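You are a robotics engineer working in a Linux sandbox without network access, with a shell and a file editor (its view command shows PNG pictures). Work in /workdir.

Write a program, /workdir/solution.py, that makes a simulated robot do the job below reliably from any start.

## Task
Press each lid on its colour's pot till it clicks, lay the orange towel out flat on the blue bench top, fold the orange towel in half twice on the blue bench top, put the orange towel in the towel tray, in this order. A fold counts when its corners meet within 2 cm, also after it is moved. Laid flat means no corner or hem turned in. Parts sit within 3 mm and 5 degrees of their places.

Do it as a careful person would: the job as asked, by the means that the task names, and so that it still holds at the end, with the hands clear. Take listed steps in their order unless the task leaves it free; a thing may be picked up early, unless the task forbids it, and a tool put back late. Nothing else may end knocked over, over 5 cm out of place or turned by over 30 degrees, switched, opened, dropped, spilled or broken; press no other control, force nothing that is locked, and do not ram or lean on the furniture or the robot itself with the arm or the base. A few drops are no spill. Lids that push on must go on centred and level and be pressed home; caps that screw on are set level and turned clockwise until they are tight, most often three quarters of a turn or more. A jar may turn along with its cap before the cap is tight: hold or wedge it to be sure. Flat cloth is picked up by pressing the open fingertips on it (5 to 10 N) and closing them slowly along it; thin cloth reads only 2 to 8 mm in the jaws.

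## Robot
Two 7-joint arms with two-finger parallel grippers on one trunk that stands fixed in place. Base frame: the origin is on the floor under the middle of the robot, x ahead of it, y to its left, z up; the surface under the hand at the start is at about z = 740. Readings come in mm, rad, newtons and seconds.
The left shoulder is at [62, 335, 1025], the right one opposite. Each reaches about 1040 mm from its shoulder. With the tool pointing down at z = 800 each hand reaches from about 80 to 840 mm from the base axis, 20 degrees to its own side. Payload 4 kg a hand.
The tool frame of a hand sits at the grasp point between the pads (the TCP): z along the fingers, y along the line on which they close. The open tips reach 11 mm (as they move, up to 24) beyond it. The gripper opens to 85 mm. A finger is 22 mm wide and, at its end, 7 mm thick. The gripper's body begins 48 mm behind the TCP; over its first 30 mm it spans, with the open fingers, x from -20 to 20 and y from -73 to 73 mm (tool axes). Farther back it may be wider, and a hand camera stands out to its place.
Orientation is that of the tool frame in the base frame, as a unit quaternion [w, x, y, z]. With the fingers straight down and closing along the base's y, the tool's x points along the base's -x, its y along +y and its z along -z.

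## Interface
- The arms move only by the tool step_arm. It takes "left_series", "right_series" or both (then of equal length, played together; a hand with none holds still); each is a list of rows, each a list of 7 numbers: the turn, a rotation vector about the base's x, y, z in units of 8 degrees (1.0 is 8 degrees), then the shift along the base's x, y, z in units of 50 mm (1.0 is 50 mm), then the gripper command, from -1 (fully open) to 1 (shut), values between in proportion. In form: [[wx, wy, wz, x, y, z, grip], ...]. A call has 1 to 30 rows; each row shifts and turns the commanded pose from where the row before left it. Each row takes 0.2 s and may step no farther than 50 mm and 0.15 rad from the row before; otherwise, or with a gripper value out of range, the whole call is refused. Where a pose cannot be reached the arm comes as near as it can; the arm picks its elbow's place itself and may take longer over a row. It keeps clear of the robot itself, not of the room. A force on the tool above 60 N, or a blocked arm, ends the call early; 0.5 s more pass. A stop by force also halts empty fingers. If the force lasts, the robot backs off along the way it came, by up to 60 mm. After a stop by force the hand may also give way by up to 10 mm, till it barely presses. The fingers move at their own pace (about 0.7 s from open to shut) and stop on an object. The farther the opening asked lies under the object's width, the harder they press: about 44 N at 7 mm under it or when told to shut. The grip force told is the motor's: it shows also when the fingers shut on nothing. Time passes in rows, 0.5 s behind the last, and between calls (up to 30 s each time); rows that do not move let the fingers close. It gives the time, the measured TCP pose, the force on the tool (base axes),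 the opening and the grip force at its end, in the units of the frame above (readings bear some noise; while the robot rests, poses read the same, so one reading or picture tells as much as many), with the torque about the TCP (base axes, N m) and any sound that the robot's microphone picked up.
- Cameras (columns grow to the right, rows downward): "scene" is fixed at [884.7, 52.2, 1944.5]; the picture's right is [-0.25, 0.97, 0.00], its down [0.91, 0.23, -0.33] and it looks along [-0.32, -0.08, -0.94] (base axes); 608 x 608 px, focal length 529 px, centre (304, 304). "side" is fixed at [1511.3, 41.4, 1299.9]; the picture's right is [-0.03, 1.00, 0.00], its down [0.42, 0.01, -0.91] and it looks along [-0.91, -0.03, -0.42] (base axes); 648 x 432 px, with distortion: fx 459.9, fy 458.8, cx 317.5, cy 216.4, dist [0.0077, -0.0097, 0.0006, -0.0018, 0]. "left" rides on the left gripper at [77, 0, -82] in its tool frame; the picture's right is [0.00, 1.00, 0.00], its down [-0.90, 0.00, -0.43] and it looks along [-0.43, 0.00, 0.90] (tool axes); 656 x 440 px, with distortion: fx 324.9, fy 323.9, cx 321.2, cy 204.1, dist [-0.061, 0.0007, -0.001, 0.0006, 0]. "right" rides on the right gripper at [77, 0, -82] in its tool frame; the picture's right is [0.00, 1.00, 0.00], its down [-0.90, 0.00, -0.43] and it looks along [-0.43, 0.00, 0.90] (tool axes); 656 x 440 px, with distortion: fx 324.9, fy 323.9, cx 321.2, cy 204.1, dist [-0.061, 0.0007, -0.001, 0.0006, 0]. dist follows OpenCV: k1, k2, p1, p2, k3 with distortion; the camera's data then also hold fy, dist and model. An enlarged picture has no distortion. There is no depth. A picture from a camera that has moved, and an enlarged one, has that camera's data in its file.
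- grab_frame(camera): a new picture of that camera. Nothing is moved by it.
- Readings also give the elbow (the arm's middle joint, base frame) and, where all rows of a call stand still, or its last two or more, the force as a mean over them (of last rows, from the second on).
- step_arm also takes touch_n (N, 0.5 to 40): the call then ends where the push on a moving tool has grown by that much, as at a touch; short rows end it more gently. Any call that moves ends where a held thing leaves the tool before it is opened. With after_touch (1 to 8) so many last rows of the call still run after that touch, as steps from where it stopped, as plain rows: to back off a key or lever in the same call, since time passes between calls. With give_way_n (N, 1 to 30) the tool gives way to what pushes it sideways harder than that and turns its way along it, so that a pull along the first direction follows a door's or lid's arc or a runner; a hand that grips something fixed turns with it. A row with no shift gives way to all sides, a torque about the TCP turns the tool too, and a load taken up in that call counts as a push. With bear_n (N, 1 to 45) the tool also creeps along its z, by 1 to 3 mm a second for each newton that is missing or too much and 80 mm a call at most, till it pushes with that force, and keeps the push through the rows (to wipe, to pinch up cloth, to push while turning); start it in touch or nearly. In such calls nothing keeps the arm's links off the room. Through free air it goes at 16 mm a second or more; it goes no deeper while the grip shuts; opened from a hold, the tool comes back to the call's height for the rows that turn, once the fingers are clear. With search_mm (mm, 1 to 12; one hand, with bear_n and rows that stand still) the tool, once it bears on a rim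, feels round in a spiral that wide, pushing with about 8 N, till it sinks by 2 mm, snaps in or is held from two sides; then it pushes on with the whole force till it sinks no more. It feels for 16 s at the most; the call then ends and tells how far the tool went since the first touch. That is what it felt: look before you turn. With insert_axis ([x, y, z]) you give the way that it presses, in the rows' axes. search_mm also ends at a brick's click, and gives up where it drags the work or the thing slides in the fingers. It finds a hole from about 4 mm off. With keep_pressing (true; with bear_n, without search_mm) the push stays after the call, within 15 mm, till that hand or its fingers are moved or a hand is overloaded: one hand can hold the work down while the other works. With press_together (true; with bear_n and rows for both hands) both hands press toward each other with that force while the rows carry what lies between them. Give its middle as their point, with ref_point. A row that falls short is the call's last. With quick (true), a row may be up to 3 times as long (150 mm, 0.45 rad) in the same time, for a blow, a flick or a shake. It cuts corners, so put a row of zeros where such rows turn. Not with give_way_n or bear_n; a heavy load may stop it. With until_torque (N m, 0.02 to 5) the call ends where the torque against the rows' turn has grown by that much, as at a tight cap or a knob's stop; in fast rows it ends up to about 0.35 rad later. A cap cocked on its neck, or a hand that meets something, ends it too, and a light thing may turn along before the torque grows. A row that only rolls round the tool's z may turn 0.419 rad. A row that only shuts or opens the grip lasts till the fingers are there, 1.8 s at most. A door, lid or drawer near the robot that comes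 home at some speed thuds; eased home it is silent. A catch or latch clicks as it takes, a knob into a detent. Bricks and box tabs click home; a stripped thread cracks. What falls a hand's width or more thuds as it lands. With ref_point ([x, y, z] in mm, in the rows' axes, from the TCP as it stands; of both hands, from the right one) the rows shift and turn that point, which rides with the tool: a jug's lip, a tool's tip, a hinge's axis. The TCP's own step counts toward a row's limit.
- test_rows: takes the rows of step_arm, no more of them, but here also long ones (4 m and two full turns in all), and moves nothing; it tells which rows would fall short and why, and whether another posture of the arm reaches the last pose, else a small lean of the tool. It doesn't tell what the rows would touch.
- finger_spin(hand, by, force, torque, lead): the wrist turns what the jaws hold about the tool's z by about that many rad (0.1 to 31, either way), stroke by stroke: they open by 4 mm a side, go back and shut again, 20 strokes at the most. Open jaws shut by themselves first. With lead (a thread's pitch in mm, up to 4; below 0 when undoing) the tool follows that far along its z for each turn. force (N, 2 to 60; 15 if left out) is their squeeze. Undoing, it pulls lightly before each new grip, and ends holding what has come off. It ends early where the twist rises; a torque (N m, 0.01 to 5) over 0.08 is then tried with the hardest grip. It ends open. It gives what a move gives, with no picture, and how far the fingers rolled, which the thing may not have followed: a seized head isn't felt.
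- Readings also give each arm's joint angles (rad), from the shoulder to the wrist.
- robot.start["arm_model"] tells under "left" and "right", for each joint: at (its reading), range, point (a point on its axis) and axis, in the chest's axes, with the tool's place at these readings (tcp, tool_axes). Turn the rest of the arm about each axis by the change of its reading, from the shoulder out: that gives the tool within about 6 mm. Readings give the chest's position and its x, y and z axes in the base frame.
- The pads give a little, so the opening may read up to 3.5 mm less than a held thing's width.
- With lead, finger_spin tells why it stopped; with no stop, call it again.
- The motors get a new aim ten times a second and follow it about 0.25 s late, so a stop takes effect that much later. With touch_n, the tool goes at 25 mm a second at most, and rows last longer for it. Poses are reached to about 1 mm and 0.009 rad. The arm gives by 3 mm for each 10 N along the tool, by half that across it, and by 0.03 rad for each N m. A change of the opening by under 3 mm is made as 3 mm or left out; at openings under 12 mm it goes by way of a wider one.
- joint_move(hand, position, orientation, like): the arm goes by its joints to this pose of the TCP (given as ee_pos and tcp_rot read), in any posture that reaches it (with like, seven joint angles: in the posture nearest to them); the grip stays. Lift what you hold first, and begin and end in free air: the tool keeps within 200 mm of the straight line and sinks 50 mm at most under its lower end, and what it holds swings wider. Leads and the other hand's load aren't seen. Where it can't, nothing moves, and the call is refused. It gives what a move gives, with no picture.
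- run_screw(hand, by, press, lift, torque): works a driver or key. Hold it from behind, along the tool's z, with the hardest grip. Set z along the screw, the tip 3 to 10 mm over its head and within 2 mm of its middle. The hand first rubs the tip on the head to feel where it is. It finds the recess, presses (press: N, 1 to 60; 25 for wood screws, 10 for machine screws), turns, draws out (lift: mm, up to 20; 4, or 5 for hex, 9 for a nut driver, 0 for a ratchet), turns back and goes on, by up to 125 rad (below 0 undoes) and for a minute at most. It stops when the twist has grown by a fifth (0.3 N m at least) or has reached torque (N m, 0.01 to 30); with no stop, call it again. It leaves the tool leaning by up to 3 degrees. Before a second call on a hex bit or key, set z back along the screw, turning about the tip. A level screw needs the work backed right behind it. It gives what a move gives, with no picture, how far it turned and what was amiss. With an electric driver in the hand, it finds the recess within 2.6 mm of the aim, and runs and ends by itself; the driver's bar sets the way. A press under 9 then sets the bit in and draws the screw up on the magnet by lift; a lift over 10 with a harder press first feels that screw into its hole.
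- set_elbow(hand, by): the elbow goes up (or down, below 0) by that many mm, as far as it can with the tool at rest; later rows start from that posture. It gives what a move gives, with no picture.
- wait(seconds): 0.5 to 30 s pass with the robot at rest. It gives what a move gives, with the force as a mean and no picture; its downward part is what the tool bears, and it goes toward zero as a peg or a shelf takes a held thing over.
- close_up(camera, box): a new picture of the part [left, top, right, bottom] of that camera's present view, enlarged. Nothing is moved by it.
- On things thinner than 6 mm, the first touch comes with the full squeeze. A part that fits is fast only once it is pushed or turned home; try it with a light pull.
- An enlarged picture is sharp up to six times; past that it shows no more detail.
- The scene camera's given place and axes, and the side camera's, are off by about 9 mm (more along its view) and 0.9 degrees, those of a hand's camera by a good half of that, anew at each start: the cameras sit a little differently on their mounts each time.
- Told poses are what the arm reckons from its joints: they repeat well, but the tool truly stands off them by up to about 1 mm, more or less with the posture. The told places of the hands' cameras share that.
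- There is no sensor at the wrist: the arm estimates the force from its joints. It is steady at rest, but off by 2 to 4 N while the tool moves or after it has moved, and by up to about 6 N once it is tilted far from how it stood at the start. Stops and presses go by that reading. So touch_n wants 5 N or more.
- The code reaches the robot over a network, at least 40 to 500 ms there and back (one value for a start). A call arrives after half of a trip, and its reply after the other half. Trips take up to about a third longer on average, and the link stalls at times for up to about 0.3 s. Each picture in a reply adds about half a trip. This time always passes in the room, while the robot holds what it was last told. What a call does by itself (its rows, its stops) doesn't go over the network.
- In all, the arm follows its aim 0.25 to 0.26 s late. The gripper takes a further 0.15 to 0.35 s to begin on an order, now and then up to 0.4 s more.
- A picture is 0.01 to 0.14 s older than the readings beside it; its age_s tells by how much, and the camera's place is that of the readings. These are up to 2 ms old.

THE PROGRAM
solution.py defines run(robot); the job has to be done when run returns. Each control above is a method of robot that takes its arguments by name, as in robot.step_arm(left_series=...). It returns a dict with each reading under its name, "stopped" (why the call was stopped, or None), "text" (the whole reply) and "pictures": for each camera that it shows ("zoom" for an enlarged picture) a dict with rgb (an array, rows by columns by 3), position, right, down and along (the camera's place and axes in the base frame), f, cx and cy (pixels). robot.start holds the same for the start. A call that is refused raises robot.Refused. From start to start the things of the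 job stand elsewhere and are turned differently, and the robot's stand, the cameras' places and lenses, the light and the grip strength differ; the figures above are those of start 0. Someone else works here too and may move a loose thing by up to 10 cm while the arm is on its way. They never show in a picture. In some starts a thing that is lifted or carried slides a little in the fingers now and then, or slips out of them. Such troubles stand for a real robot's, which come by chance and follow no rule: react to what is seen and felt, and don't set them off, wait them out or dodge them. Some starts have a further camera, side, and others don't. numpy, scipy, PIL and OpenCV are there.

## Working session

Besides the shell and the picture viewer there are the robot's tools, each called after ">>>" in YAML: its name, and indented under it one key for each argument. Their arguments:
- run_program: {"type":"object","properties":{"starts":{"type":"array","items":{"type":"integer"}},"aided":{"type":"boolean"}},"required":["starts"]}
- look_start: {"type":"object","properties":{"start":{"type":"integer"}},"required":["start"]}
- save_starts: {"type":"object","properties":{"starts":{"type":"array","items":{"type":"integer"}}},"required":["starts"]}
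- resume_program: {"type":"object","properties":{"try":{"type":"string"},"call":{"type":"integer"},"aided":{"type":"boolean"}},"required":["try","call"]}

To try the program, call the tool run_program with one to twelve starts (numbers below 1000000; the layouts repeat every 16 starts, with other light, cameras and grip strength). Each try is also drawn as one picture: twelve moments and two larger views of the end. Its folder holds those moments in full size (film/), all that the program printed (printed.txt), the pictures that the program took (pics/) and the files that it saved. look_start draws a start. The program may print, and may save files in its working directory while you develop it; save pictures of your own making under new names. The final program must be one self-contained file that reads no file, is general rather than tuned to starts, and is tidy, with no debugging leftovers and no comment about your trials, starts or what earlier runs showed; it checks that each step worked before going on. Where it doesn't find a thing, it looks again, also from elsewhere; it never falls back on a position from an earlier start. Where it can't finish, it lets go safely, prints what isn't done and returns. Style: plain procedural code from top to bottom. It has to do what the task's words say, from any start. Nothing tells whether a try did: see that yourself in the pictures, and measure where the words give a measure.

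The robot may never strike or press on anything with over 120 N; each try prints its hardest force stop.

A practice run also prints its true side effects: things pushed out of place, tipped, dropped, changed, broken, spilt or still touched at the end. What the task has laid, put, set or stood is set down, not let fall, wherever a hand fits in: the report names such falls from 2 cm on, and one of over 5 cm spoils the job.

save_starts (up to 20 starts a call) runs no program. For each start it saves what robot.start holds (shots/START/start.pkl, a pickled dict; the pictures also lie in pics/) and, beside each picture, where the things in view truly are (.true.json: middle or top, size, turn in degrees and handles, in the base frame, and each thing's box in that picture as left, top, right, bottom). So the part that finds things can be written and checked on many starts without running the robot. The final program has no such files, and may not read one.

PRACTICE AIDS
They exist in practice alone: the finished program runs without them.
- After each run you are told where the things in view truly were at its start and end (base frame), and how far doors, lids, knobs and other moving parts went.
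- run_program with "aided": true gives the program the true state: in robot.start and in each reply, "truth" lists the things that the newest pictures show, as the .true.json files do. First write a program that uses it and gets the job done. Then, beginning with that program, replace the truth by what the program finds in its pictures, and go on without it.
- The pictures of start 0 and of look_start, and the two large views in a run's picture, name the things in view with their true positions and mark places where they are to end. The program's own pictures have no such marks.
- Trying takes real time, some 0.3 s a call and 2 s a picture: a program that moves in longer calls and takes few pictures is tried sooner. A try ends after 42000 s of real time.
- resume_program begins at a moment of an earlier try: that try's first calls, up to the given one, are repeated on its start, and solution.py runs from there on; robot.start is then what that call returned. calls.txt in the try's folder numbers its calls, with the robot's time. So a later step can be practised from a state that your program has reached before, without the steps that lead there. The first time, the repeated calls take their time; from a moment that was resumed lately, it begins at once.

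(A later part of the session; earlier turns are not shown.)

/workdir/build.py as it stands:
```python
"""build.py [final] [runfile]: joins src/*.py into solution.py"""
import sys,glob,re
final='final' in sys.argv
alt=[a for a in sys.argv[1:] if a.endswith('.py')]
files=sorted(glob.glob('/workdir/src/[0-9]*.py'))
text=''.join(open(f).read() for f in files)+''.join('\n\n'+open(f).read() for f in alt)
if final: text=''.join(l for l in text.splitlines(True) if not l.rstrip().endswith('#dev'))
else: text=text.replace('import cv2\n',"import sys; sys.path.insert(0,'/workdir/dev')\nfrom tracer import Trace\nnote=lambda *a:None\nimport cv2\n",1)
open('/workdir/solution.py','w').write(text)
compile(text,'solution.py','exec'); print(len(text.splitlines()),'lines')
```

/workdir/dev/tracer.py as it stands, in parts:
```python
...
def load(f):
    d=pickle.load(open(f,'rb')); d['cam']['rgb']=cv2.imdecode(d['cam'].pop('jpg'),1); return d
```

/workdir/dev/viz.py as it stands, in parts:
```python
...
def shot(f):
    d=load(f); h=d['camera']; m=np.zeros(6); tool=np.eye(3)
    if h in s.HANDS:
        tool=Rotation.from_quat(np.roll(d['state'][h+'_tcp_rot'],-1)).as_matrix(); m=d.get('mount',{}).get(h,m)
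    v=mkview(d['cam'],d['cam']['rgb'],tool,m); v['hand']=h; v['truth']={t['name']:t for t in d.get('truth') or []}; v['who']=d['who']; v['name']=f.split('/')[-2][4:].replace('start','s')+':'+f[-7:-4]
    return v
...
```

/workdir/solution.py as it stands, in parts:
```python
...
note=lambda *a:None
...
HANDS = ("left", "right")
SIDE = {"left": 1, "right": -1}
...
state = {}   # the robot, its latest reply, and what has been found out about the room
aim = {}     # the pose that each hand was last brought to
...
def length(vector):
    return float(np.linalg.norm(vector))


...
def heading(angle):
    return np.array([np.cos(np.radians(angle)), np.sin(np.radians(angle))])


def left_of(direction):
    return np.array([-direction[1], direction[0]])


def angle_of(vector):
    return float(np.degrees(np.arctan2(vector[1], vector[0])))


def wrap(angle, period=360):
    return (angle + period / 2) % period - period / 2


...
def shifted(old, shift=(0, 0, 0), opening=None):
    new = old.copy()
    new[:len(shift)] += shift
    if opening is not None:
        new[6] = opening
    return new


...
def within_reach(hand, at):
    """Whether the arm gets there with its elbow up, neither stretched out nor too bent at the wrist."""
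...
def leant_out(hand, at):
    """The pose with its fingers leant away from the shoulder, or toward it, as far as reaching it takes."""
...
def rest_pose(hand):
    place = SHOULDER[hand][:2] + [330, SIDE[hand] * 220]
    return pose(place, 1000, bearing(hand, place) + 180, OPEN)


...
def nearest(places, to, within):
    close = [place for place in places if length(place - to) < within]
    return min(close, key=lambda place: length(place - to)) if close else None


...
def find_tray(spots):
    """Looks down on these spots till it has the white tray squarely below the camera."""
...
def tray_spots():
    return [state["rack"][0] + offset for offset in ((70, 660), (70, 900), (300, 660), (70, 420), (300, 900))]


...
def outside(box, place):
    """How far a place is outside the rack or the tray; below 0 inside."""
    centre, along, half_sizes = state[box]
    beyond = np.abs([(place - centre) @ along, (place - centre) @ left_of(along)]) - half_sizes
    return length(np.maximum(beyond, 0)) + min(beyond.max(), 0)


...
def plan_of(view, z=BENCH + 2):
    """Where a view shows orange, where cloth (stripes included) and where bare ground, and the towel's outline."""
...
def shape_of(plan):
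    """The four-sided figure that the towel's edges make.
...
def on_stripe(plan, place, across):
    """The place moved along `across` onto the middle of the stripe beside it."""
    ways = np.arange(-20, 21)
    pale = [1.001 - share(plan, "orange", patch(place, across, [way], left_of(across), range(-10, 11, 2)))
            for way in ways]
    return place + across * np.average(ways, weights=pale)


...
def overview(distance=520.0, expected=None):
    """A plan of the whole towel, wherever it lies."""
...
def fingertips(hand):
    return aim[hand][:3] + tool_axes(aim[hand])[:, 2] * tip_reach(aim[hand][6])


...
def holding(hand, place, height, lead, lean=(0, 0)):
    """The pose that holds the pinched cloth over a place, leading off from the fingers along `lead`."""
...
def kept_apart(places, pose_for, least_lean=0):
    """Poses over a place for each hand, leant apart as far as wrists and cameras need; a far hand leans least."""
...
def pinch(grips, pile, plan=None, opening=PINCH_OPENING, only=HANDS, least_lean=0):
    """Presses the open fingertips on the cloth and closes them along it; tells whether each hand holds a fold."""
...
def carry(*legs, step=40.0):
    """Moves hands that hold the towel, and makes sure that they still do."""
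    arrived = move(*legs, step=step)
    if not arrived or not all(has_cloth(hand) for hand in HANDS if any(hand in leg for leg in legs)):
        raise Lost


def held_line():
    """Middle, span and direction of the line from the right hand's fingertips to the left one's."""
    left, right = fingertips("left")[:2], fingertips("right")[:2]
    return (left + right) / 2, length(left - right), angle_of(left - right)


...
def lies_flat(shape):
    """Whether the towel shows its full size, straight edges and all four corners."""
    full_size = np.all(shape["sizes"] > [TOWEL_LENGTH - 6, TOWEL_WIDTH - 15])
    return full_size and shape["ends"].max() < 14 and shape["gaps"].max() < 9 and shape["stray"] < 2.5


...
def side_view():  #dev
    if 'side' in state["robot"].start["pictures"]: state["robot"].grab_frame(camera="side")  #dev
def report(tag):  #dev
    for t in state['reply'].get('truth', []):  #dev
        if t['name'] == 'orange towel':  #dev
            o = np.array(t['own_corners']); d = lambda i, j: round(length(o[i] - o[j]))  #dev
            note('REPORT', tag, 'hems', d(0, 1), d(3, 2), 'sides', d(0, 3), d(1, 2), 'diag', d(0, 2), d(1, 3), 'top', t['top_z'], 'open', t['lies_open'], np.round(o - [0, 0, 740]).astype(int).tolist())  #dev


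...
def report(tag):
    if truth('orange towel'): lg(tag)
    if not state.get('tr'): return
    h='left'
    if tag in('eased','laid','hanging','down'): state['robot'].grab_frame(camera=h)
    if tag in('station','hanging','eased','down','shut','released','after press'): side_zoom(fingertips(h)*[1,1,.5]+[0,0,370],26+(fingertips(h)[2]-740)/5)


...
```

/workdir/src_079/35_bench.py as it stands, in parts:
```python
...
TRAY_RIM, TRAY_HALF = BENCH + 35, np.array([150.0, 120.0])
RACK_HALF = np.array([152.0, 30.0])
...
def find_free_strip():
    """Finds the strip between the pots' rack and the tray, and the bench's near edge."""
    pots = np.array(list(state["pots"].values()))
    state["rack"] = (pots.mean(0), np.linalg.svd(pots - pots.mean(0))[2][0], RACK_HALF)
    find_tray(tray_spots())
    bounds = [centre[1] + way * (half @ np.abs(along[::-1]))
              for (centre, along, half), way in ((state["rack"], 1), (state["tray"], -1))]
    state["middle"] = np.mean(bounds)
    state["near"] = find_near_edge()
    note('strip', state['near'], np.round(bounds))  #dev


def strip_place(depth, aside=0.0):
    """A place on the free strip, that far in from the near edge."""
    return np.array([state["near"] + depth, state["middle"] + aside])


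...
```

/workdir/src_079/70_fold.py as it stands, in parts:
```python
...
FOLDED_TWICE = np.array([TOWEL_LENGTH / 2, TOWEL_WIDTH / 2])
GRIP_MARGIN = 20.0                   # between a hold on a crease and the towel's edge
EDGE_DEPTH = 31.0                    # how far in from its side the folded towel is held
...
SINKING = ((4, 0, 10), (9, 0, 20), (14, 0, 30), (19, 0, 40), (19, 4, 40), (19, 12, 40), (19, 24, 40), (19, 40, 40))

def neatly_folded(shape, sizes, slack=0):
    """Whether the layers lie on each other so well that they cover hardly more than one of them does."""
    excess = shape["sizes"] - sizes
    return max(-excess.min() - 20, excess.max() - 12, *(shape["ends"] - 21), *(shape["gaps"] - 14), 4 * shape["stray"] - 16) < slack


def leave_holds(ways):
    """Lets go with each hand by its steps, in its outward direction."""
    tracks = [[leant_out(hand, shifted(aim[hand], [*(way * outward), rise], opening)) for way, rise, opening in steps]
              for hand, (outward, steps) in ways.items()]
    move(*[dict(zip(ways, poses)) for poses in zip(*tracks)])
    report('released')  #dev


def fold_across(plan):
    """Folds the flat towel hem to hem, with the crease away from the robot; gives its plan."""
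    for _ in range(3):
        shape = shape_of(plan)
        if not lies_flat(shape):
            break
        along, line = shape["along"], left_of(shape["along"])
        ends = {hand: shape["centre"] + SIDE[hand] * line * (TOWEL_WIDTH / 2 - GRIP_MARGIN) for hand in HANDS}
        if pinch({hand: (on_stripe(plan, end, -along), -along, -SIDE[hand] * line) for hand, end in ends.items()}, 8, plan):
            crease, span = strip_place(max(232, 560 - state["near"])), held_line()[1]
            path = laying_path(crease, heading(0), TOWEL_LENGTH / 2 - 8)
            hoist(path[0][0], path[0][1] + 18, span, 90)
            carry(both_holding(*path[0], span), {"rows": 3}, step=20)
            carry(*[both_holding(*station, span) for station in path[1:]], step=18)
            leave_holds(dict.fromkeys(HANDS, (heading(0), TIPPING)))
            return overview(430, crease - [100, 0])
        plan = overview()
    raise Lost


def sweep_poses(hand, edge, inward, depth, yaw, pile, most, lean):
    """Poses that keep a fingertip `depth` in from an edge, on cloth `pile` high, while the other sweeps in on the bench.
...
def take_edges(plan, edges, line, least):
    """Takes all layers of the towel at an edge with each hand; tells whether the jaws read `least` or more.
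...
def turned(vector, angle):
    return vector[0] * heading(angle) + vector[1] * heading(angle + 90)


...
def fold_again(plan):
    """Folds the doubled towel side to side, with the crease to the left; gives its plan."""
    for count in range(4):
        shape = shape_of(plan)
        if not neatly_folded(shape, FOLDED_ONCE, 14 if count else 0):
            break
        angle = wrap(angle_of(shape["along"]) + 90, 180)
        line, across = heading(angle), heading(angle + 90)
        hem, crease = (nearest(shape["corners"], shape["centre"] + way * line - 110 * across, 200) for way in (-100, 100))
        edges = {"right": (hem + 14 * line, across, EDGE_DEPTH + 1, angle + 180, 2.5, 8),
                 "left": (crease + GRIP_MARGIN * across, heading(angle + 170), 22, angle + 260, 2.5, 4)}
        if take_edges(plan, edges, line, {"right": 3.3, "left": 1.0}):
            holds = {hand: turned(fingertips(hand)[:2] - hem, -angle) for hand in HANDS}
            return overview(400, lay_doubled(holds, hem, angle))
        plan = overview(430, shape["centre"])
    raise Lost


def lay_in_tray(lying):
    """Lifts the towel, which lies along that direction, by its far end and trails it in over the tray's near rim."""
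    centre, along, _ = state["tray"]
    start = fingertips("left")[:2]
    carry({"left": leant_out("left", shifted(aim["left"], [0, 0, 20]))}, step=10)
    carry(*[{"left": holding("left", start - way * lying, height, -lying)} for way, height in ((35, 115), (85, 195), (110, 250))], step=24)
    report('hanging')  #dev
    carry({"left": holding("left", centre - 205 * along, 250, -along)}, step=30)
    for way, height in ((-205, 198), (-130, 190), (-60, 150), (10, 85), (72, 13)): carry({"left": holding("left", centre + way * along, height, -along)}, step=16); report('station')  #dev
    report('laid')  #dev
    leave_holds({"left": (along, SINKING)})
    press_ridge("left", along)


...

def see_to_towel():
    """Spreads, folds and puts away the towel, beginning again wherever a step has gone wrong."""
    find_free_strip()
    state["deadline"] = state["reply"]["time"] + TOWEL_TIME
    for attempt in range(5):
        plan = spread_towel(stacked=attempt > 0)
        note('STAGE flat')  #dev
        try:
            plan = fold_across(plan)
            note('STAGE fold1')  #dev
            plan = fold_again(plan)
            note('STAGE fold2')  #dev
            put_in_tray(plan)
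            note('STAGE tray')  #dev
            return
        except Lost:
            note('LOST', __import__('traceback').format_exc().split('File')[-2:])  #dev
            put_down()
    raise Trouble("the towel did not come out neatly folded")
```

```bash
cd /workdir && nproc; for d in runs/038_*; do python3 - $d <<'EOF'
import sys,re
L=open(sys.argv[1]+'/trace.txt').read().split('\n'); last=None; out=[]
for l in L:
    m=re.search(r't=([\d.]+) real=(\d+)',l)
    if m: last=(float(m[1]),int(m[2]))
    if l.startswith(('## calib left','## strip','## STAGE')): out.append((l.split()[1][:5],last))
print(sys.argv[1][-8:],out,last)
EOF
done
```

```text
2
start100 [('calib', (89.9, 246)), ('strip', (237.9, 686))] (434.2, 2878)
start101 [('calib', (77.7, 232)), ('strip', (237.3, 757))] (450.4, 2775)
start102 [('calib', (88.3, 236)), ('strip', (540.6, 1391))] (757.3, 4041)
start103 [('calib', (96.5, 274)), ('strip', (261.4, 750)), ('STAGE', (422.2, 2449)), ('STAGE', (462.1, 2828)), ('STAGE', (523.8, 4091))] (643.4, 4583)
start105 [('calib', (70.2, 201)), ('strip', (222.2, 687)), ('STAGE', (377.4, 2053)), ('STAGE', (423.4, 2507))] (495.7, 3491)
start106 [('calib', (89.1, 234)), ('strip', (293.2, 816)), ('STAGE', (455.4, 2225)), ('STAGE', (503.2, 2682)), ('STAGE', (566.4, 3917))] (591.5, 3978)
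start107 [('calib', (83.7, 224)), ('strip', (229.3, 660))] (479.5, 3102)
start108 [('calib', (75.3, 206)), ('strip', (442.1, 1186)), ('STAGE', (600.6, 3128)), ('STAGE', (645.0, 3771)), ('STAGE', (702.7, 4436))] (724.9, 4491)
start109 [('calib', (76.5, 217)), ('strip', (223.5, 694))] (434.8, 2832)
start110 [('calib', (76.0, 209)), ('strip', (227.2, 665)), ('STAGE', (408.6, 2235)), ('STAGE', (450.8, 2561)), ('STAGE', (504.7, 3520))] (527.5, 3608)
_start97 [('calib', (100.6, 272)), ('strip', (312.2, 872))] (517.4, 3034)
_start99 [('calib', (97.3, 271)), ('strip', (272.8, 810))] (505.5, 2757)
```

```bash
cd /workdir && python3 - <<'EOF'
import re
p='src/70_fold.py'; s=open(p).read()
a=s.index('def lay_in_tray'); b=s.index('def see_to_towel')
s=s[:a]+'''def draw_into_tray(angle):
    """Draws the held towel, which lies at that angle, over the bench and the tray's rim; hanging, its layers would part."""
    centre, along, _ = state["tray"]
    stations = [(centre + turned(place, angle_of(along)), height, angle_of(along) + turn) for *place, height, turn in TRAY_PATH]
    stations.insert(0, ((2 * fingertips("left")[:2] + stations[0][0]) / 3, 40, (2 * angle + stations[0][2]) / 3))
    carry({"left": leant_out("left", shifted(aim["left"], [0, 0, 10]))}, step=10)
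    carry(*[{"left": holding("left", place, height, -heading(turn))} for place, height, turn in stations], step=14)
    report('laid')  #dev
    leave_holds({"left": (along, SINKING)})


def put_in_tray(plan):
    """Takes the folded towel into the tray by the corner where its creases meet, and checks that it lies there as neatly."""
    find_tray([state["tray"][0]] + tray_spots())
    for count in range(4):
        shape = shape_of(plan)
        if not neatly_folded(shape, FOLDED_TWICE, 6 if count else 0):
            break
        along, angle = shape["along"], angle_of(shape["along"])
        edge = nearest(shape["corners"], shape["centre"] + turned(FOLDED_TWICE / 2, angle), 200) - 27 * left_of(along)
        if take_edges(None if count else plan, {"left": (edge, -along, 32, angle + 90, 4, 6)}, along, {"left": 4.5}):
            draw_into_tray(angle)
            shape = shape_of(overview(400, state["tray"][0]))
            if neatly_folded(shape, FOLDED_TWICE, 1) and max(outside("tray", corner) for corner in shape["corners"]) < 0:
                return
            break
        plan = overview(400, shape["centre"])
    raise Lost


'''+s[b:]
s=s.replace('''

def neatly_folded''','''
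# The way of the hold into the tray: its place along and across the tray, its height, and how the towel then lies turned.
TRAY_PATH = ((-72, -165, 58, 55), (-66, -90, 62, 55), (-38, -22, 62, 40), (14, 30, 58, 20), (58, 55, 40, 10), (85, 64, 13, 5))


def neatly_folded''',1)
s=s.replace('''    for _ in range(3):
        shape = shape_of(plan)
        if not lies_flat(shape):''','''    for count in range(3):
        shape = shape_of(plan)
        if not lies_flat(shape):''')
s=s.replace('''        if pinch({hand: (on_stripe(plan, end, -along), -along, -SIDE[hand] * line) for hand, end in ends.items()}, 8, plan):''','''        grips = {hand: (on_stripe(plan, end, -along), -along, -SIDE[hand] * line) for hand, end in ends.items()}
        if pinch(grips, 8, None if count else plan):''')
s=s.replace('if take_edges(plan, edges, line, {"right": 3.3, "left": 1.0}):','if take_edges(None if count else plan, edges, line, {"right": 3.3, "left": 1.0}):')
open(p,'w').write(s)
EOF
python3 build.py; cat > dev/reach2.py <<'EOF'
import sys,os,json,glob; sys.path[:0]=['/workdir/dev','/workdir']
import solution as s
from solution import *
def zone(n):
    T={}
    for f in sorted(glob.glob(f'/workdir/shots/{n}/pics/*.true.json')):
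        d=json.load(open(f)); T.update({t['name']:t for t in (d if isinstance(d,list) else d['things'])})
    b=T['blue bench top']['top']; t=T['tray']; a=np.radians(t['yaw'])
    edge=t['top'][1]-120*abs(np.sin(a))-150*abs(np.cos(a))
    state['near']=b[0]-359; state['middle']=(edge+b[1]-270)/2; state['half']=(edge-b[1]+270)/2
    state['tray']=(np.array(t['top'][:2]),heading(wrap(t['yaw']+90,180)),np.array([150,120])); state['twist']={h:180 for h in HANDS}
for n in range(16):
    zone(n); out=[]
    for bias in (0,np.clip(-state['middle']-20,0,state['half']-185)):
        m=state['middle']+bias; cx=state['near']+max(232,560-state['near']); hem=np.array([cx-205,m-147]); cr=np.array([cx+5,m-147]); line,across=heading(0),heading(90); angle=0
        edges = {"right": (hem + 14 * line, across, EDGE_DEPTH + 1, angle + 180, 2.5, 8),"left": (cr + GRIP_MARGIN * across, heading(angle + 170), 22, angle + 260, 2.5, 4)}
        places = {hand: edge[0] + edge[2] * edge[1] for hand, edge in edges.items()}
        try:
            k=kept_apart(places, lambda hand, lean: sweep_poses(hand, *edges[hand], lean)[-1]); out.append((round(bias),{h[0]:np.round(a[3:5]).tolist() for h,a in k.items()}))
        except Lost: out.append((round(bias),'LOST'))
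    c,al,_=state['tray']; g=np.array([cx-30,m+100])
    print(n,'near',state['near'],'mid',round(state['middle']),'half',round(state['half']),out,'tray',round(angle_of(al)),'start',np.round(turned(g-c,-angle_of(al))))
EOF
python3 dev/reach2.py
```

```text
1627 lines
0 near 321.0 mid -102 half 268 [(0, {'r': [0.0, 8.0], 'l': [-7.0, -19.0]}), (82, {'r': [8.0, 8.0], 'l': [-4.0, -1.0]})] tray -7 start [ -78. -235.]
1 near 321.0 mid 26 half 246 [(0, {'r': [8.0, 8.0], 'l': [-4.0, 1.0]}), (0, {'r': [8.0, 8.0], 'l': [-4.0, 1.0]})] tray -19 start [  94. -294.]
2 near 321.0 mid 33 half 253 [(0, {'r': [8.0, 8.0], 'l': [-4.0, 1.0]}), (0, {'r': [8.0, 8.0], 'l': [-4.0, 1.0]})] tray 12 start [-131. -281.]
3 near 221.0 mid 7 half 227 [(0, {'r': [8.0, 8.0], 'l': [-4.0, 1.0]}), (0, {'r': [8.0, 8.0], 'l': [-4.0, 1.0]})] tray 11 start [  37. -286.]
4 near 271.0 mid -4 half 266 [(0, {'r': [8.0, 8.0], 'l': [-4.0, 1.0]}), (0, {'r': [8.0, 8.0], 'l': [-4.0, 1.0]})] tray -20 start [  53. -332.]
5 near 271.0 mid -76 half 244 [(0, {'r': [2.0, 8.0], 'l': [-6.0, -13.0]}), (56, {'r': [8.0, 8.0], 'l': [-4.0, -1.0]})] tray 20 start [ -80. -240.]
6 near 271.0 mid -32 half 238 [(0, {'r': [6.0, 8.0], 'l': [-5.0, -3.0]}), (12, {'r': [8.0, 8.0], 'l': [-4.0, -1.0]})] tray 11 start [ -73. -263.]
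7 near 321.0 mid -31 half 239 [(0, {'r': [6.0, 8.0], 'l': [-5.0, -3.0]}), (11, {'r': [8.0, 8.0], 'l': [-4.0, -1.0]})] tray -12 start [ -36. -291.]
8 near 221.0 mid -143 half 227 [(0, {'r': [0.0, 8.0], 'l': [-9.0, -27.0]}), (42, {'r': [0.0, 8.0], 'l': [-7.0, -19.0]})] tray 24 start [-103. -234.]
9 near 321.0 mid -87 half 283 [(0, {'r': [0.0, 8.0], 'l': [-7.0, -15.0]}), (67, {'r': [8.0, 8.0], 'l': [-4.0, -1.0]})] tray -5 start [ -40. -253.]
10 near 371.0 mid -94 half 226 [(0, {'r': [0.0, 8.0], 'l': [-9.0, -29.0]}), (42, {'r': [0.0, 8.0], 'l': [-7.0, -19.0]})] tray 0 start [-100. -205.]
11 near 271.0 mid -51 half 269 [(0, {'r': [4.0, 8.0], 'l': [-5.0, -7.0]}), (31, {'r': [8.0, 8.0], 'l': [-4.0, -1.0]})] tray 5 start [  52. -276.]
12 near 371.0 mid -96 half 224 [(0, {'r': [0.0, 8.0], 'l': [-9.0, -31.0]}), (39, {'r': [0.0, 8.0], 'l': [-8.0, -21.0]})] tray -5 start [ -74. -225.]
13 near 371.0 mid -200 half 220 [(0, 'LOST'), (35, 'LOST')] tray 4 start [ -14. -215.]
14 near 271.0 mid -121 half 249 [(0, {'r': [0.0, 8.0], 'l': [-8.0, -23.0]}), (64, {'r': [4.0, 8.0], 'l': [-6.0, -9.0]})] tray -13 start [  10. -240.]
15 near 321.0 mid -69 half 251 [(0, {'r': [2.0, 8.0], 'l': [-6.0, -11.0]}), (49, {'r': [8.0, 8.0], 'l': [-4.0, -1.0]})] tray 27 start [-187. -217.]
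```

```bash
cd /workdir && python3 - <<'EOF'
p='src/70_fold.py'; s=open(p).read()
s=s.replace('''            crease, span = strip_place(max(232, 560 - state["near"])), held_line()[1]
''','''            toward_left_arm = np.clip(-20 - state["middle"], 0, max(0, state["half width"] - 167))
            crease, span = strip_place(max(232, 560 - state["near"]), toward_left_arm), held_line()[1]
''')
s=s.replace('''"left": (crease + GRIP_MARGIN * across, heading(angle + 170), 22, angle + 260, 2.5, 4)}''','''"left": (crease + (GRIP_MARGIN + 6) * across, heading(angle + 188), 22, angle + 98, 2.5, 4)}''')
s=s.replace('''    stations = [(centre + turned(place, angle_of(along)), height, angle_of(along) + turn) for *place, height, turn in TRAY_PATH]
    stations.insert(0, ((2 * fingertips("left")[:2] + stations[0][0]) / 3, 40, (2 * angle + stations[0][2]) / 3))
    carry({"left": leant_out("left", shifted(aim["left"], [0, 0, 10]))}, step=10)
    carry(*[{"left": holding("left", place, height, -heading(turn))} for place, height, turn in stations], step=14)
''','''    tray_angle = angle_of(along)
    start = np.array([*turned(fingertips("left")[:2] - centre, -tray_angle), 30, angle - tray_angle])
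    at_wall = np.array([min(-72, start[0] / 2 - 33), -165, 58, 55])
    carry({"left": leant_out("left", shifted(aim["left"], [0, 0, 10]))}, step=10)
    carry(*[{"left": holding("left", centre + turned(place, tray_angle), height, -heading(tray_angle + turn))}
            for *place, height, turn in ((2 * start + at_wall) / 3, at_wall, *TRAY_PATH)], step=14)
''')
s=s.replace('TRAY_PATH = ((-72, -165, 58, 55), (-66','TRAY_PATH = ((-66')
open(p,'w').write(s)
p='src/35_bench.py'; s=open(p).read()
s=s.replace('''    state["middle"] = np.mean(bounds)
''','''    state["middle"], state["half width"] = np.mean(bounds), np.ptp(bounds) / 2
''')
open(p,'w').write(s)
p='dev/reach2.py'; s=open(p).read()
s=s.replace("state['half']-185","state['half']-167").replace('(cr + GRIP_MARGIN * across, heading(angle + 170), 22, angle + 260','(cr + 26 * across, heading(angle + 188), 22, angle + 98').replace('g=np.array([cx-30,m+100])',"g=np.array([cx-30,state['middle']+100])")
open(p,'w').write(s)
EOF
cat > dev/expB.py <<'EOF'
TOWEL_TIME = 450
def report(tag):
    for t in state['reply'].get('truth', []):
        if t['name'] == 'orange towel':
            o = np.array(t['own_corners']); d = lambda i, j: round(length(o[i] - o[j]))
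            note('REPORT', tag, 'hems', d(0, 1), d(3, 2), 'sides', d(0, 3), d(1, 2), 'diag', d(0, 2), d(1, 3), 'top', t['top_z'], 'open', t['lies_open'], np.round(o - [0, 0, 740]).astype(int).tolist())
    if tag in ('eased','hanging','station'): side_view()
EOF
python3 build.py dev/expB.py; python3 dev/reach2.py; cat > dev/dry2.py <<'EOF'
"""crash check of the folds on stored pictures with a robot that does as told"""
import sys,traceback,glob; sys.path.insert(0,'/workdir/dev')
from viz import *
from solution import *
def fake_move(*legs,step=45,**o):
    for leg in legs:
        for h in HANDS:
            if h in leg: aim[h]=leg[h].copy(); assert aim[h].shape==(7,) and np.isfinite(aim[h]).all(); (within_reach(h,aim[h]) or print('   far',h,np.round(aim[h])))
    state['reply']['time']+=3
    return True
s.move=fake_move; s.thickness=lambda h:5.5; s.reading=lambda h,n:30; s.side_view=lambda:0; s.raise_elbow=lambda h:0; s.report=lambda t:0; s.note=lambda *a:None; s.find_tray=lambda x:0
def setup():
    state.update({'half width':283},near=321.,middle=-86.,twist={},reply={'time':0},deadline=150,rack=(np.array([520.,-400]),heading(0),RACK_HALF),tray=(np.array([592.,329]),heading(-5),TRAY_HALF))
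    for h in HANDS: aim[h]=rest_pose(h)
for f,fn in (('038_start105/shot_228',fold_across),('038_start105/shot_248',fold_again),(sorted(glob.glob('/workdir/runs/078_start105/shot_*'))[2][14:-4],put_in_tray)):
    v=shot(f'/workdir/runs/{f}.pkl'); s.snap=lambda h:v; setup()
    try: fn(plan_of(v)); print(f,'ok')
    except (Lost,Trouble) as e: print(f,type(e).__name__,traceback.format_exc().split('\n')[-4:-2])
EOF
python3 dev/dry2.py
```

```text
1639 lines
0 near 321.0 mid -102 half 268 [(0, {'r': [6.0, 8.0], 'l': [-2.0, -12.0]}), (82, {'r': [8.0, 8.0], 'l': [-4.0, -1.0]})] tray -7 start [ -68. -316.]
1 near 321.0 mid 26 half 246 [(0, {'r': [8.0, 8.0], 'l': [-4.0, -1.0]}), (0, {'r': [8.0, 8.0], 'l': [-4.0, -1.0]})] tray -19 start [  94. -294.]
2 near 321.0 mid 33 half 253 [(0, {'r': [8.0, 8.0], 'l': [-4.0, -1.0]}), (0, {'r': [8.0, 8.0], 'l': [-4.0, -1.0]})] tray 12 start [-131. -281.]
3 near 221.0 mid 7 half 227 [(0, {'r': [8.0, 8.0], 'l': [-4.0, -1.0]}), (0, {'r': [8.0, 8.0], 'l': [-4.0, -1.0]})] tray 11 start [  37. -286.]
4 near 271.0 mid -4 half 266 [(0, {'r': [8.0, 8.0], 'l': [-4.0, -1.0]}), (0, {'r': [8.0, 8.0], 'l': [-4.0, -1.0]})] tray -20 start [  53. -332.]
5 near 271.0 mid -76 half 244 [(0, {'r': [6.0, 8.0], 'l': [-3.0, -8.0]}), (56, {'r': [8.0, 8.0], 'l': [-4.0, -1.0]})] tray 20 start [ -99. -292.]
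6 near 271.0 mid -32 half 238 [(0, {'r': [8.0, 8.0], 'l': [-4.0, -3.0]}), (12, {'r': [8.0, 8.0], 'l': [-4.0, -1.0]})] tray 11 start [ -76. -275.]
7 near 321.0 mid -31 half 239 [(0, {'r': [8.0, 8.0], 'l': [-4.0, -3.0]}), (11, {'r': [8.0, 8.0], 'l': [-4.0, -1.0]})] tray -12 start [ -34. -301.]
8 near 221.0 mid -143 half 227 [(0, {'r': [2.0, 8.0], 'l': [-1.0, -18.0]}), (60, {'r': [6.0, 8.0], 'l': [-3.0, -10.0]})] tray 24 start [-120. -272.]
9 near 321.0 mid -87 half 283 [(0, {'r': [6.0, 8.0], 'l': [-3.0, -10.0]}), (67, {'r': [8.0, 8.0], 'l': [-4.0, -1.0]})] tray -5 start [ -34. -320.]
10 near 371.0 mid -94 half 226 [(0, {'r': [2.0, 8.0], 'l': [-1.0, -18.0]}), (60, {'r': [6.0, 8.0], 'l': [-3.0, -10.0]})] tray 0 start [-100. -246.]
11 near 271.0 mid -51 half 269 [(0, {'r': [8.0, 8.0], 'l': [-3.0, -5.0]}), (31, {'r': [8.0, 8.0], 'l': [-4.0, -1.0]})] tray 5 start [  49. -307.]
12 near 371.0 mid -96 half 224 [(0, {'r': [2.0, 8.0], 'l': [-1.0, -18.0]}), (57, {'r': [6.0, 8.0], 'l': [-3.0, -10.0]})] tray -5 start [ -70. -264.]
13 near 371.0 mid -200 half 220 [(0, {'r': [0.0, 8.0], 'l': [1.0, -36.0]}), (53, {'r': [0.0, 8.0], 'l': [-0.0, -26.0]})] tray 4 start [ -16. -250.]
14 near 271.0 mid -121 half 249 [(0, {'r': [4.0, 8.0], 'l': [-2.0, -16.0]}), (82, {'r': [8.0, 8.0], 'l': [-4.0, -3.0]})] tray -13 start [  25. -302.]
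15 near 321.0 mid -69 half 251 [(0, {'r': [6.0, 8.0], 'l': [-3.0, -8.0]}), (49, {'r': [8.0, 8.0], 'l': [-4.0, -1.0]})] tray 27 start [-209. -260.]
038_start105/shot_228 ok
038_start105/shot_248 ok
078_start105/shot_005 Lost ['  File "/workdir/solution.py", line 1585, in put_in_tray', '    raise Lost']
```

```bash
cd /workdir && ls && wc -l src/*.py solution.py && cat dev/expB.py
```

```text
build.py
dev
pics
runs
shots
solution.py
src
src_028
src_037
src_038
src_052
src_056
src_064
src_067
src_079
src_old1
start0
v
   228 src/10_motion.py
    76 src/20_seeing.py
   273 src/30_lids.py
   110 src/35_bench.py
   187 src/40_towelsight.py
   291 src/50_handling.py
   222 src/60_spread.py
   216 src/70_fold.py
    24 src/90_run.py
  1639 solution.py
  3266 total
TOWEL_TIME = 450
def report(tag):
    for t in state['reply'].get('truth', []):
        if t['name'] == 'orange towel':
            o = np.array(t['own_corners']); d = lambda i, j: round(length(o[i] - o[j]))
            note('REPORT', tag, 'hems', d(0, 1), d(3, 2), 'sides', d(0, 3), d(1, 2), 'diag', d(0, 2), d(1, 3), 'top', t['top_z'], 'open', t['lies_open'], np.round(o - [0, 0, 740]).astype(int).tolist())
    if tag in ('eased','hanging','station'): side_view()
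```

```bash
cd /workdir && cat src/70_fold.py src/90_run.py
```

```text
# ---------------------------------------------------------------- folding it and putting it away

FOLDED_ONCE = np.array([TOWEL_WIDTH, TOWEL_LENGTH / 2])
FOLDED_TWICE = np.array([TOWEL_LENGTH / 2, TOWEL_WIDTH / 2])
GRIP_MARGIN = 20.0                   # between a hold on a crease and the towel's edge
EDGE_DEPTH = 31.0                    # how far in from its side the folded towel is held
TOWEL_TIME = 850.0                   # seconds after which no fresh attempt at the towel is begun

# Ways to leave a hold, as steps outward, upward and in the opening: tipping its ridge over, or letting it sink.
TIPPING = ((5, 0, 10), (10, 1, 20), (15, 2, 30), (22, 5, 30), (29, 9, 30), (34, 16, 30), (36, 32, 30), (36, 60, 30))
SINKING = ((4, 0, 10), (9, 0, 20), (14, 0, 30), (19, 0, 40), (19, 4, 40), (19, 12, 40), (19, 24, 40), (19, 40, 40))

# The way of the hold into the tray: its place along and across the tray, its height, and how the towel then lies turned.
TRAY_PATH = ((-66, -90, 62, 55), (-38, -22, 62, 40), (14, 30, 58, 20), (58, 55, 40, 10), (85, 64, 13, 5))


def neatly_folded(shape, sizes, slack=0):
    """Whether the layers lie on each other so well that they cover hardly more than one of them does."""
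    excess = shape["sizes"] - sizes
    return max(-excess.min() - 20, excess.max() - 12, *(shape["ends"] - 21), *(shape["gaps"] - 14), 4 * shape["stray"] - 16) < slack


def leave_holds(ways):
    """Lets go with each hand by its steps, in its outward direction."""
    tracks = [[leant_out(hand, shifted(aim[hand], [*(way * outward), rise], opening)) for way, rise, opening in steps]
              for hand, (outward, steps) in ways.items()]
    move(*[dict(zip(ways, poses)) for poses in zip(*tracks)])
    report('released')  #dev


def fold_across(plan):
    """Folds the flat towel hem to hem, with the crease away from the robot; gives its plan."""
    for count in range(3):
        shape = shape_of(plan)
        if not lies_flat(shape):
            break
        along, line = shape["along"], left_of(shape["along"])
        ends = {hand: shape["centre"] + SIDE[hand] * line * (TOWEL_WIDTH / 2 - GRIP_MARGIN) for hand in HANDS}
        grips = {hand: (on_stripe(plan, end, -along), -along, -SIDE[hand] * line) for hand, end in ends.items()}
        if pinch(grips, 8, None if count else plan):
            toward_left_arm = np.clip(-20 - state["middle"], 0, max(0, state["half width"] - 167))
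            crease, span = strip_place(max(232, 560 - state["near"]), toward_left_arm), held_line()[1]
            path = laying_path(crease, heading(0), TOWEL_LENGTH / 2 - 8)
            hoist(path[0][0], path[0][1] + 18, span, 90)
            carry(both_holding(*path[0], span), {"rows": 3}, step=20)
            carry(*[both_holding(*station, span) for station in path[1:]], step=18)
            leave_holds(dict.fromkeys(HANDS, (heading(0), TIPPING)))
            return overview(430, crease - [100, 0])
        plan = overview()
    raise Lost


def sweep_poses(hand, edge, inward, depth, yaw, pile, most, lean):
    """Poses that keep a fingertip `depth` in from an edge, on cloth `pile` high, while the other sweeps in on the bench.

    The hand tilts by `most` at the most for that, and leans along the edge as near to `lean` as its reach allows.
    """
    along, widest = left_of(inward), min(depth + 16, OPEN)
    for slant in sorted(range(-40, 41, 2), key=lambda slant: abs(slant - along @ lean)):
        poses = []
        for width in np.linspace(widest, 0, round(widest / 6) + 1):
            tilt = min(most, np.degrees(np.arctan(pile / (width + 7))))
            at = tips_pose(edge + (depth - width / 2) * inward, 0, yaw, width, slant * along + tilt * inward)
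            poses.append(shifted(at, [0, 0, 11 * (np.sin(np.radians(abs(slant))) - np.sin(np.radians(length(at[3:5])))) - 2]))
        if all(within_reach(hand, at) for at in (shifted(poses[0], [0, 0, 45]), shifted(poses[-1], [0, 0, EASING]))):
            return poses
    raise Lost


def take_edges(plan, edges, line, least):
    """Takes all layers of the towel at an edge with each hand; tells whether the jaws read `least` or more.

    Loose layers do not follow a pinch from above, so one fingertip pins them and the other sweeps them up against it.
    """
    places = {hand: edge[0] + edge[2] * edge[1] for hand, edge in edges.items()}
    leans = {hand: at[3:5] for hand, at in kept_apart(places, lambda hand, lean: sweep_poses(hand, *edges[hand], lean)[-1]).items()}
    tracks = {hand: sweep_poses(hand, *edge, leans[hand]) for hand, edge in edges.items()}
    if not touch_down({hand: track[0] for hand, track in tracks.items()}, 12, plan):
        return False
    report('down')  #dev
    rows = max(map(len, tracks.values()))
    legs = [{hand: shifted(track[max(0, row + len(track) - rows)], [0, 0, aim[hand][2] - track[0][2]]) for hand, track in tracks.items()}
            for row in range(1, rows)]
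    move({"rows": 2}, *legs, bear_n=8)
    report('shut')  #dev
    ease_up({hand: (places[hand], None, -SIDE[hand] * line) for hand in edges})
    report('eased')  #dev
    if all(thickness(hand) >= least[hand] for hand in edges):
        return True
    move(legs[-1], *legs[-2::-1], step=8)
    withdraw(edges)
    return False


def press_ridge(hand, outward):
    """Flattens what is left of a hold on an edge, from where the hand has left it."""
    at = aim[hand]
    report('before press')  #dev
    move({hand: shifted(at, [*(8 * outward), -16])}, {hand: shifted(at, [*(14 * outward), -44]), "step": 6}, {"rows": 2}, step=20)
    report('pressed')  #dev
    move({hand: shifted(at, [*(14 * outward), 0])}, step=20)
    report('after press')  #dev


def turned(vector, angle):
    return vector[0] * heading(angle) + vector[1] * heading(angle + 90)


def side_holds(holds, corner, angle, way, height):
    """Poses that hold the towel's side `way` to the left of where it would lie with its corner at that place and angle.

    The left hand has the stiff first crease, which hangs from higher up, so it stays lower.
    """
    places = {hand: corner + turned(hold + [0, way], angle) for hand, hold in holds.items()}
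    heights = {"right": height, "left": height - np.interp(height, (20, 110), (0, 29))}
    return kept_apart(places, lambda hand, lean: holding(hand, places[hand], heights[hand], -SIDE[hand] * heading(angle), lean))


def free_corner(expected, angle):
    """Place and angle of the hems' corner of the lower half, as the right hand sees it past the cloth that it holds."""
    for corner in corners_of(plan_of(snap("right"))):
        note('corner', np.round(corner['tip']), round(angle_of(corner['inward']) - 45, 1), corner['flaws'])  #dev
        if length(corner["tip"] - expected) < 60 and corner["inward"] @ heading(angle + 45) > 0.94:
            return corner["tip"], angle_of(corner["inward"]) - 45
    return expected, angle


def lay_doubled(holds, start, start_angle):
    """Lays the hanging towel's lower half down to the left, then comes back and puts the held corners on the free ones."""
    corner, angle = np.array([start[0], state["middle"] - 17]), 0
    carry({hand: leant_out(hand, shifted(aim[hand], [0, 0, 20])) for hand in HANDS}, step=10)
    carry(*[side_holds(holds, start + part * (corner - [0, 148] - start), (1 - part) * start_angle, 0, 40 + part * 242)
            for part in np.linspace(0.2, 1, 5)], {"rows": 3}, step=30)
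    report('hanging')  #dev
    for stations in (((-148, 264), (-24, 238), (20, 216), (62, 172)), ((94, 134), (92, 126), (56, 82))):
        carry(*[side_holds(holds, corner, angle, *station) for station in stations], step=18)
        report('station')  #dev
        corner, angle = free_corner(corner, angle)
    carry(*[side_holds(holds, corner, angle, *station) for station in ((26, 42), (-4, 9))], step=15)
    report('laid')  #dev
    leave_holds({"left": (heading(angle), TIPPING), "right": (heading(angle - 90), SINKING)})
    press_ridge("right", heading(angle - 90))
    return corner + turned(FOLDED_TWICE / 2, angle)


def fold_again(plan):
    """Folds the doubled towel side to side, with the crease to the left; gives its plan."""
    for count in range(4):
        shape = shape_of(plan)
        if not neatly_folded(shape, FOLDED_ONCE, 14 if count else 0):
            break
        angle = wrap(angle_of(shape["along"]) + 90, 180)
        line, across = heading(angle), heading(angle + 90)
        hem, crease = (nearest(shape["corners"], shape["centre"] + way * line - 110 * across, 200) for way in (-100, 100))
        edges = {"right": (hem + 14 * line, across, EDGE_DEPTH + 1, angle + 180, 2.5, 8),
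                 "left": (crease + (GRIP_MARGIN + 6) * across, heading(angle + 188), 22, angle + 98, 2.5, 4)}
        if take_edges(None if count else plan, edges, line, {"right": 3.3, "left": 1.0}):
            holds = {hand: turned(fingertips(hand)[:2] - hem, -angle) for hand in HANDS}
            return overview(400, lay_doubled(holds, hem, angle))
        plan = overview(430, shape["centre"])
    raise Lost


def draw_into_tray(angle):
    """Draws the held towel, which lies at that angle, over the bench and the tray's rim; hanging, its layers would part."""
    centre, along, _ = state["tray"]
    tray_angle = angle_of(along)
    start = np.array([*turned(fingertips("left")[:2] - centre, -tray_angle), 30, angle - tray_angle])
    at_wall = np.array([min(-72, start[0] / 2 - 33), -165, 58, 55])
    carry({"left": leant_out("left", shifted(aim["left"], [0, 0, 10]))}, step=10)
    carry(*[{"left": holding("left", centre + turned(place, tray_angle), height, -heading(tray_angle + turn))}
            for *place, height, turn in ((2 * start + at_wall) / 3, at_wall, *TRAY_PATH)], step=14)
    report('laid')  #dev
    leave_holds({"left": (along, SINKING)})


def put_in_tray(plan):
    """Takes the folded towel into the tray by the corner where its creases meet, and checks that it lies there as neatly."""
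    find_tray([state["tray"][0]] + tray_spots())
    for count in range(4):
        shape = shape_of(plan)
        if not neatly_folded(shape, FOLDED_TWICE, 6 if count else 0):
            break
        along, angle = shape["along"], angle_of(shape["along"])
        edge = nearest(shape["corners"], shape["centre"] + turned(FOLDED_TWICE / 2, angle), 200) - 27 * left_of(along)
        if take_edges(None if count else plan, {"left": (edge, -along, 32, angle + 90, 4, 6)}, along, {"left": 4.5}):
            draw_into_tray(angle)
            shape = shape_of(overview(400, state["tray"][0]))
            if neatly_folded(shape, FOLDED_TWICE, 1) and max(outside("tray", corner) for corner in shape["corners"]) < 0:
                return
            break
        plan = overview(400, shape["centre"])
    raise Lost


def see_to_towel():
    """Spreads, folds and puts away the towel, beginning again wherever a step has gone wrong."""
    find_free_strip()
    state["deadline"] = state["reply"]["time"] + TOWEL_TIME
    for attempt in range(5):
        plan = spread_towel(stacked=attempt > 0)
        note('STAGE flat')  #dev
        try:
            plan = fold_across(plan)
            note('STAGE fold1')  #dev
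            plan = fold_again(plan)
            note('STAGE fold2')  #dev
            put_in_tray(plan)
            note('STAGE tray')  #dev
            return
        except Lost:
            note('LOST', __import__('traceback').format_exc().split('File')[-2:])  #dev
            put_down()
    raise Trouble("the towel did not come out neatly folded")


def run(robot):
    robot = Trace(robot); globals()['note'] = robot.note  #dev
    take_over(robot)
    steps = [(cap_pots, "pressing all lids on"), (see_to_towel, "spreading and folding the towel and putting it in the tray")]
    try:
        while steps:
            steps[0][0]()
            del steps[0]
        print("The lids are on, and the towel lies folded in the tray.")
    except Trouble as trouble:
        print(f"Stopped, as {trouble}. Not done:", "; ".join(words for _, words in steps))
    for hand in HANDS:
        park(hand)


def side_view():  #dev
    if 'side' in state["robot"].start["pictures"]: state["robot"].grab_frame(camera="side")  #dev
def report(tag):  #dev
    for t in state['reply'].get('truth', []):  #dev
        if t['name'] == 'orange towel':  #dev
            o = np.array(t['own_corners']); d = lambda i, j: round(length(o[i] - o[j]))  #dev
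            note('REPORT', tag, 'hems', d(0, 1), d(3, 2), 'sides', d(0, 3), d(1, 2), 'diag', d(0, 2), d(1, 3), 'top', t['top_z'], 'open', t['lies_open'], np.round(o - [0, 0, 740]).astype(int).tolist())  #dev
```

```bash
cd /workdir && python3 build.py dev/expB.py && tail -12 solution.py | cut -c1-160 && python3 -c "import ast;ast.parse(open('solution.py').read())" && cp -r src src_080
```

```text
1639 lines
        if t['name'] == 'orange towel':  #dev
            o = np.array(t['own_corners']); d = lambda i, j: round(length(o[i] - o[j]))  #dev
            note('REPORT', tag, 'hems', d(0, 1), d(3, 2), 'sides', d(0, 3), d(1, 2), 'diag', d(0, 2), d(1, 3), 'top', t['top_z'], 'open', t['lies_open'], np.rou


TOWEL_TIME = 450
def report(tag):
    for t in state['reply'].get('truth', []):
        if t['name'] == 'orange towel':
            o = np.array(t['own_corners']); d = lambda i, j: round(length(o[i] - o[j]))
            note('REPORT', tag, 'hems', d(0, 1), d(3, 2), 'sides', d(0, 3), d(1, 2), 'diag', d(0, 2), d(1, 3), 'top', t['top_z'], 'open', t['lies_open'], np.rou
    if tag in ('eased','hanging','station'): side_view()
```

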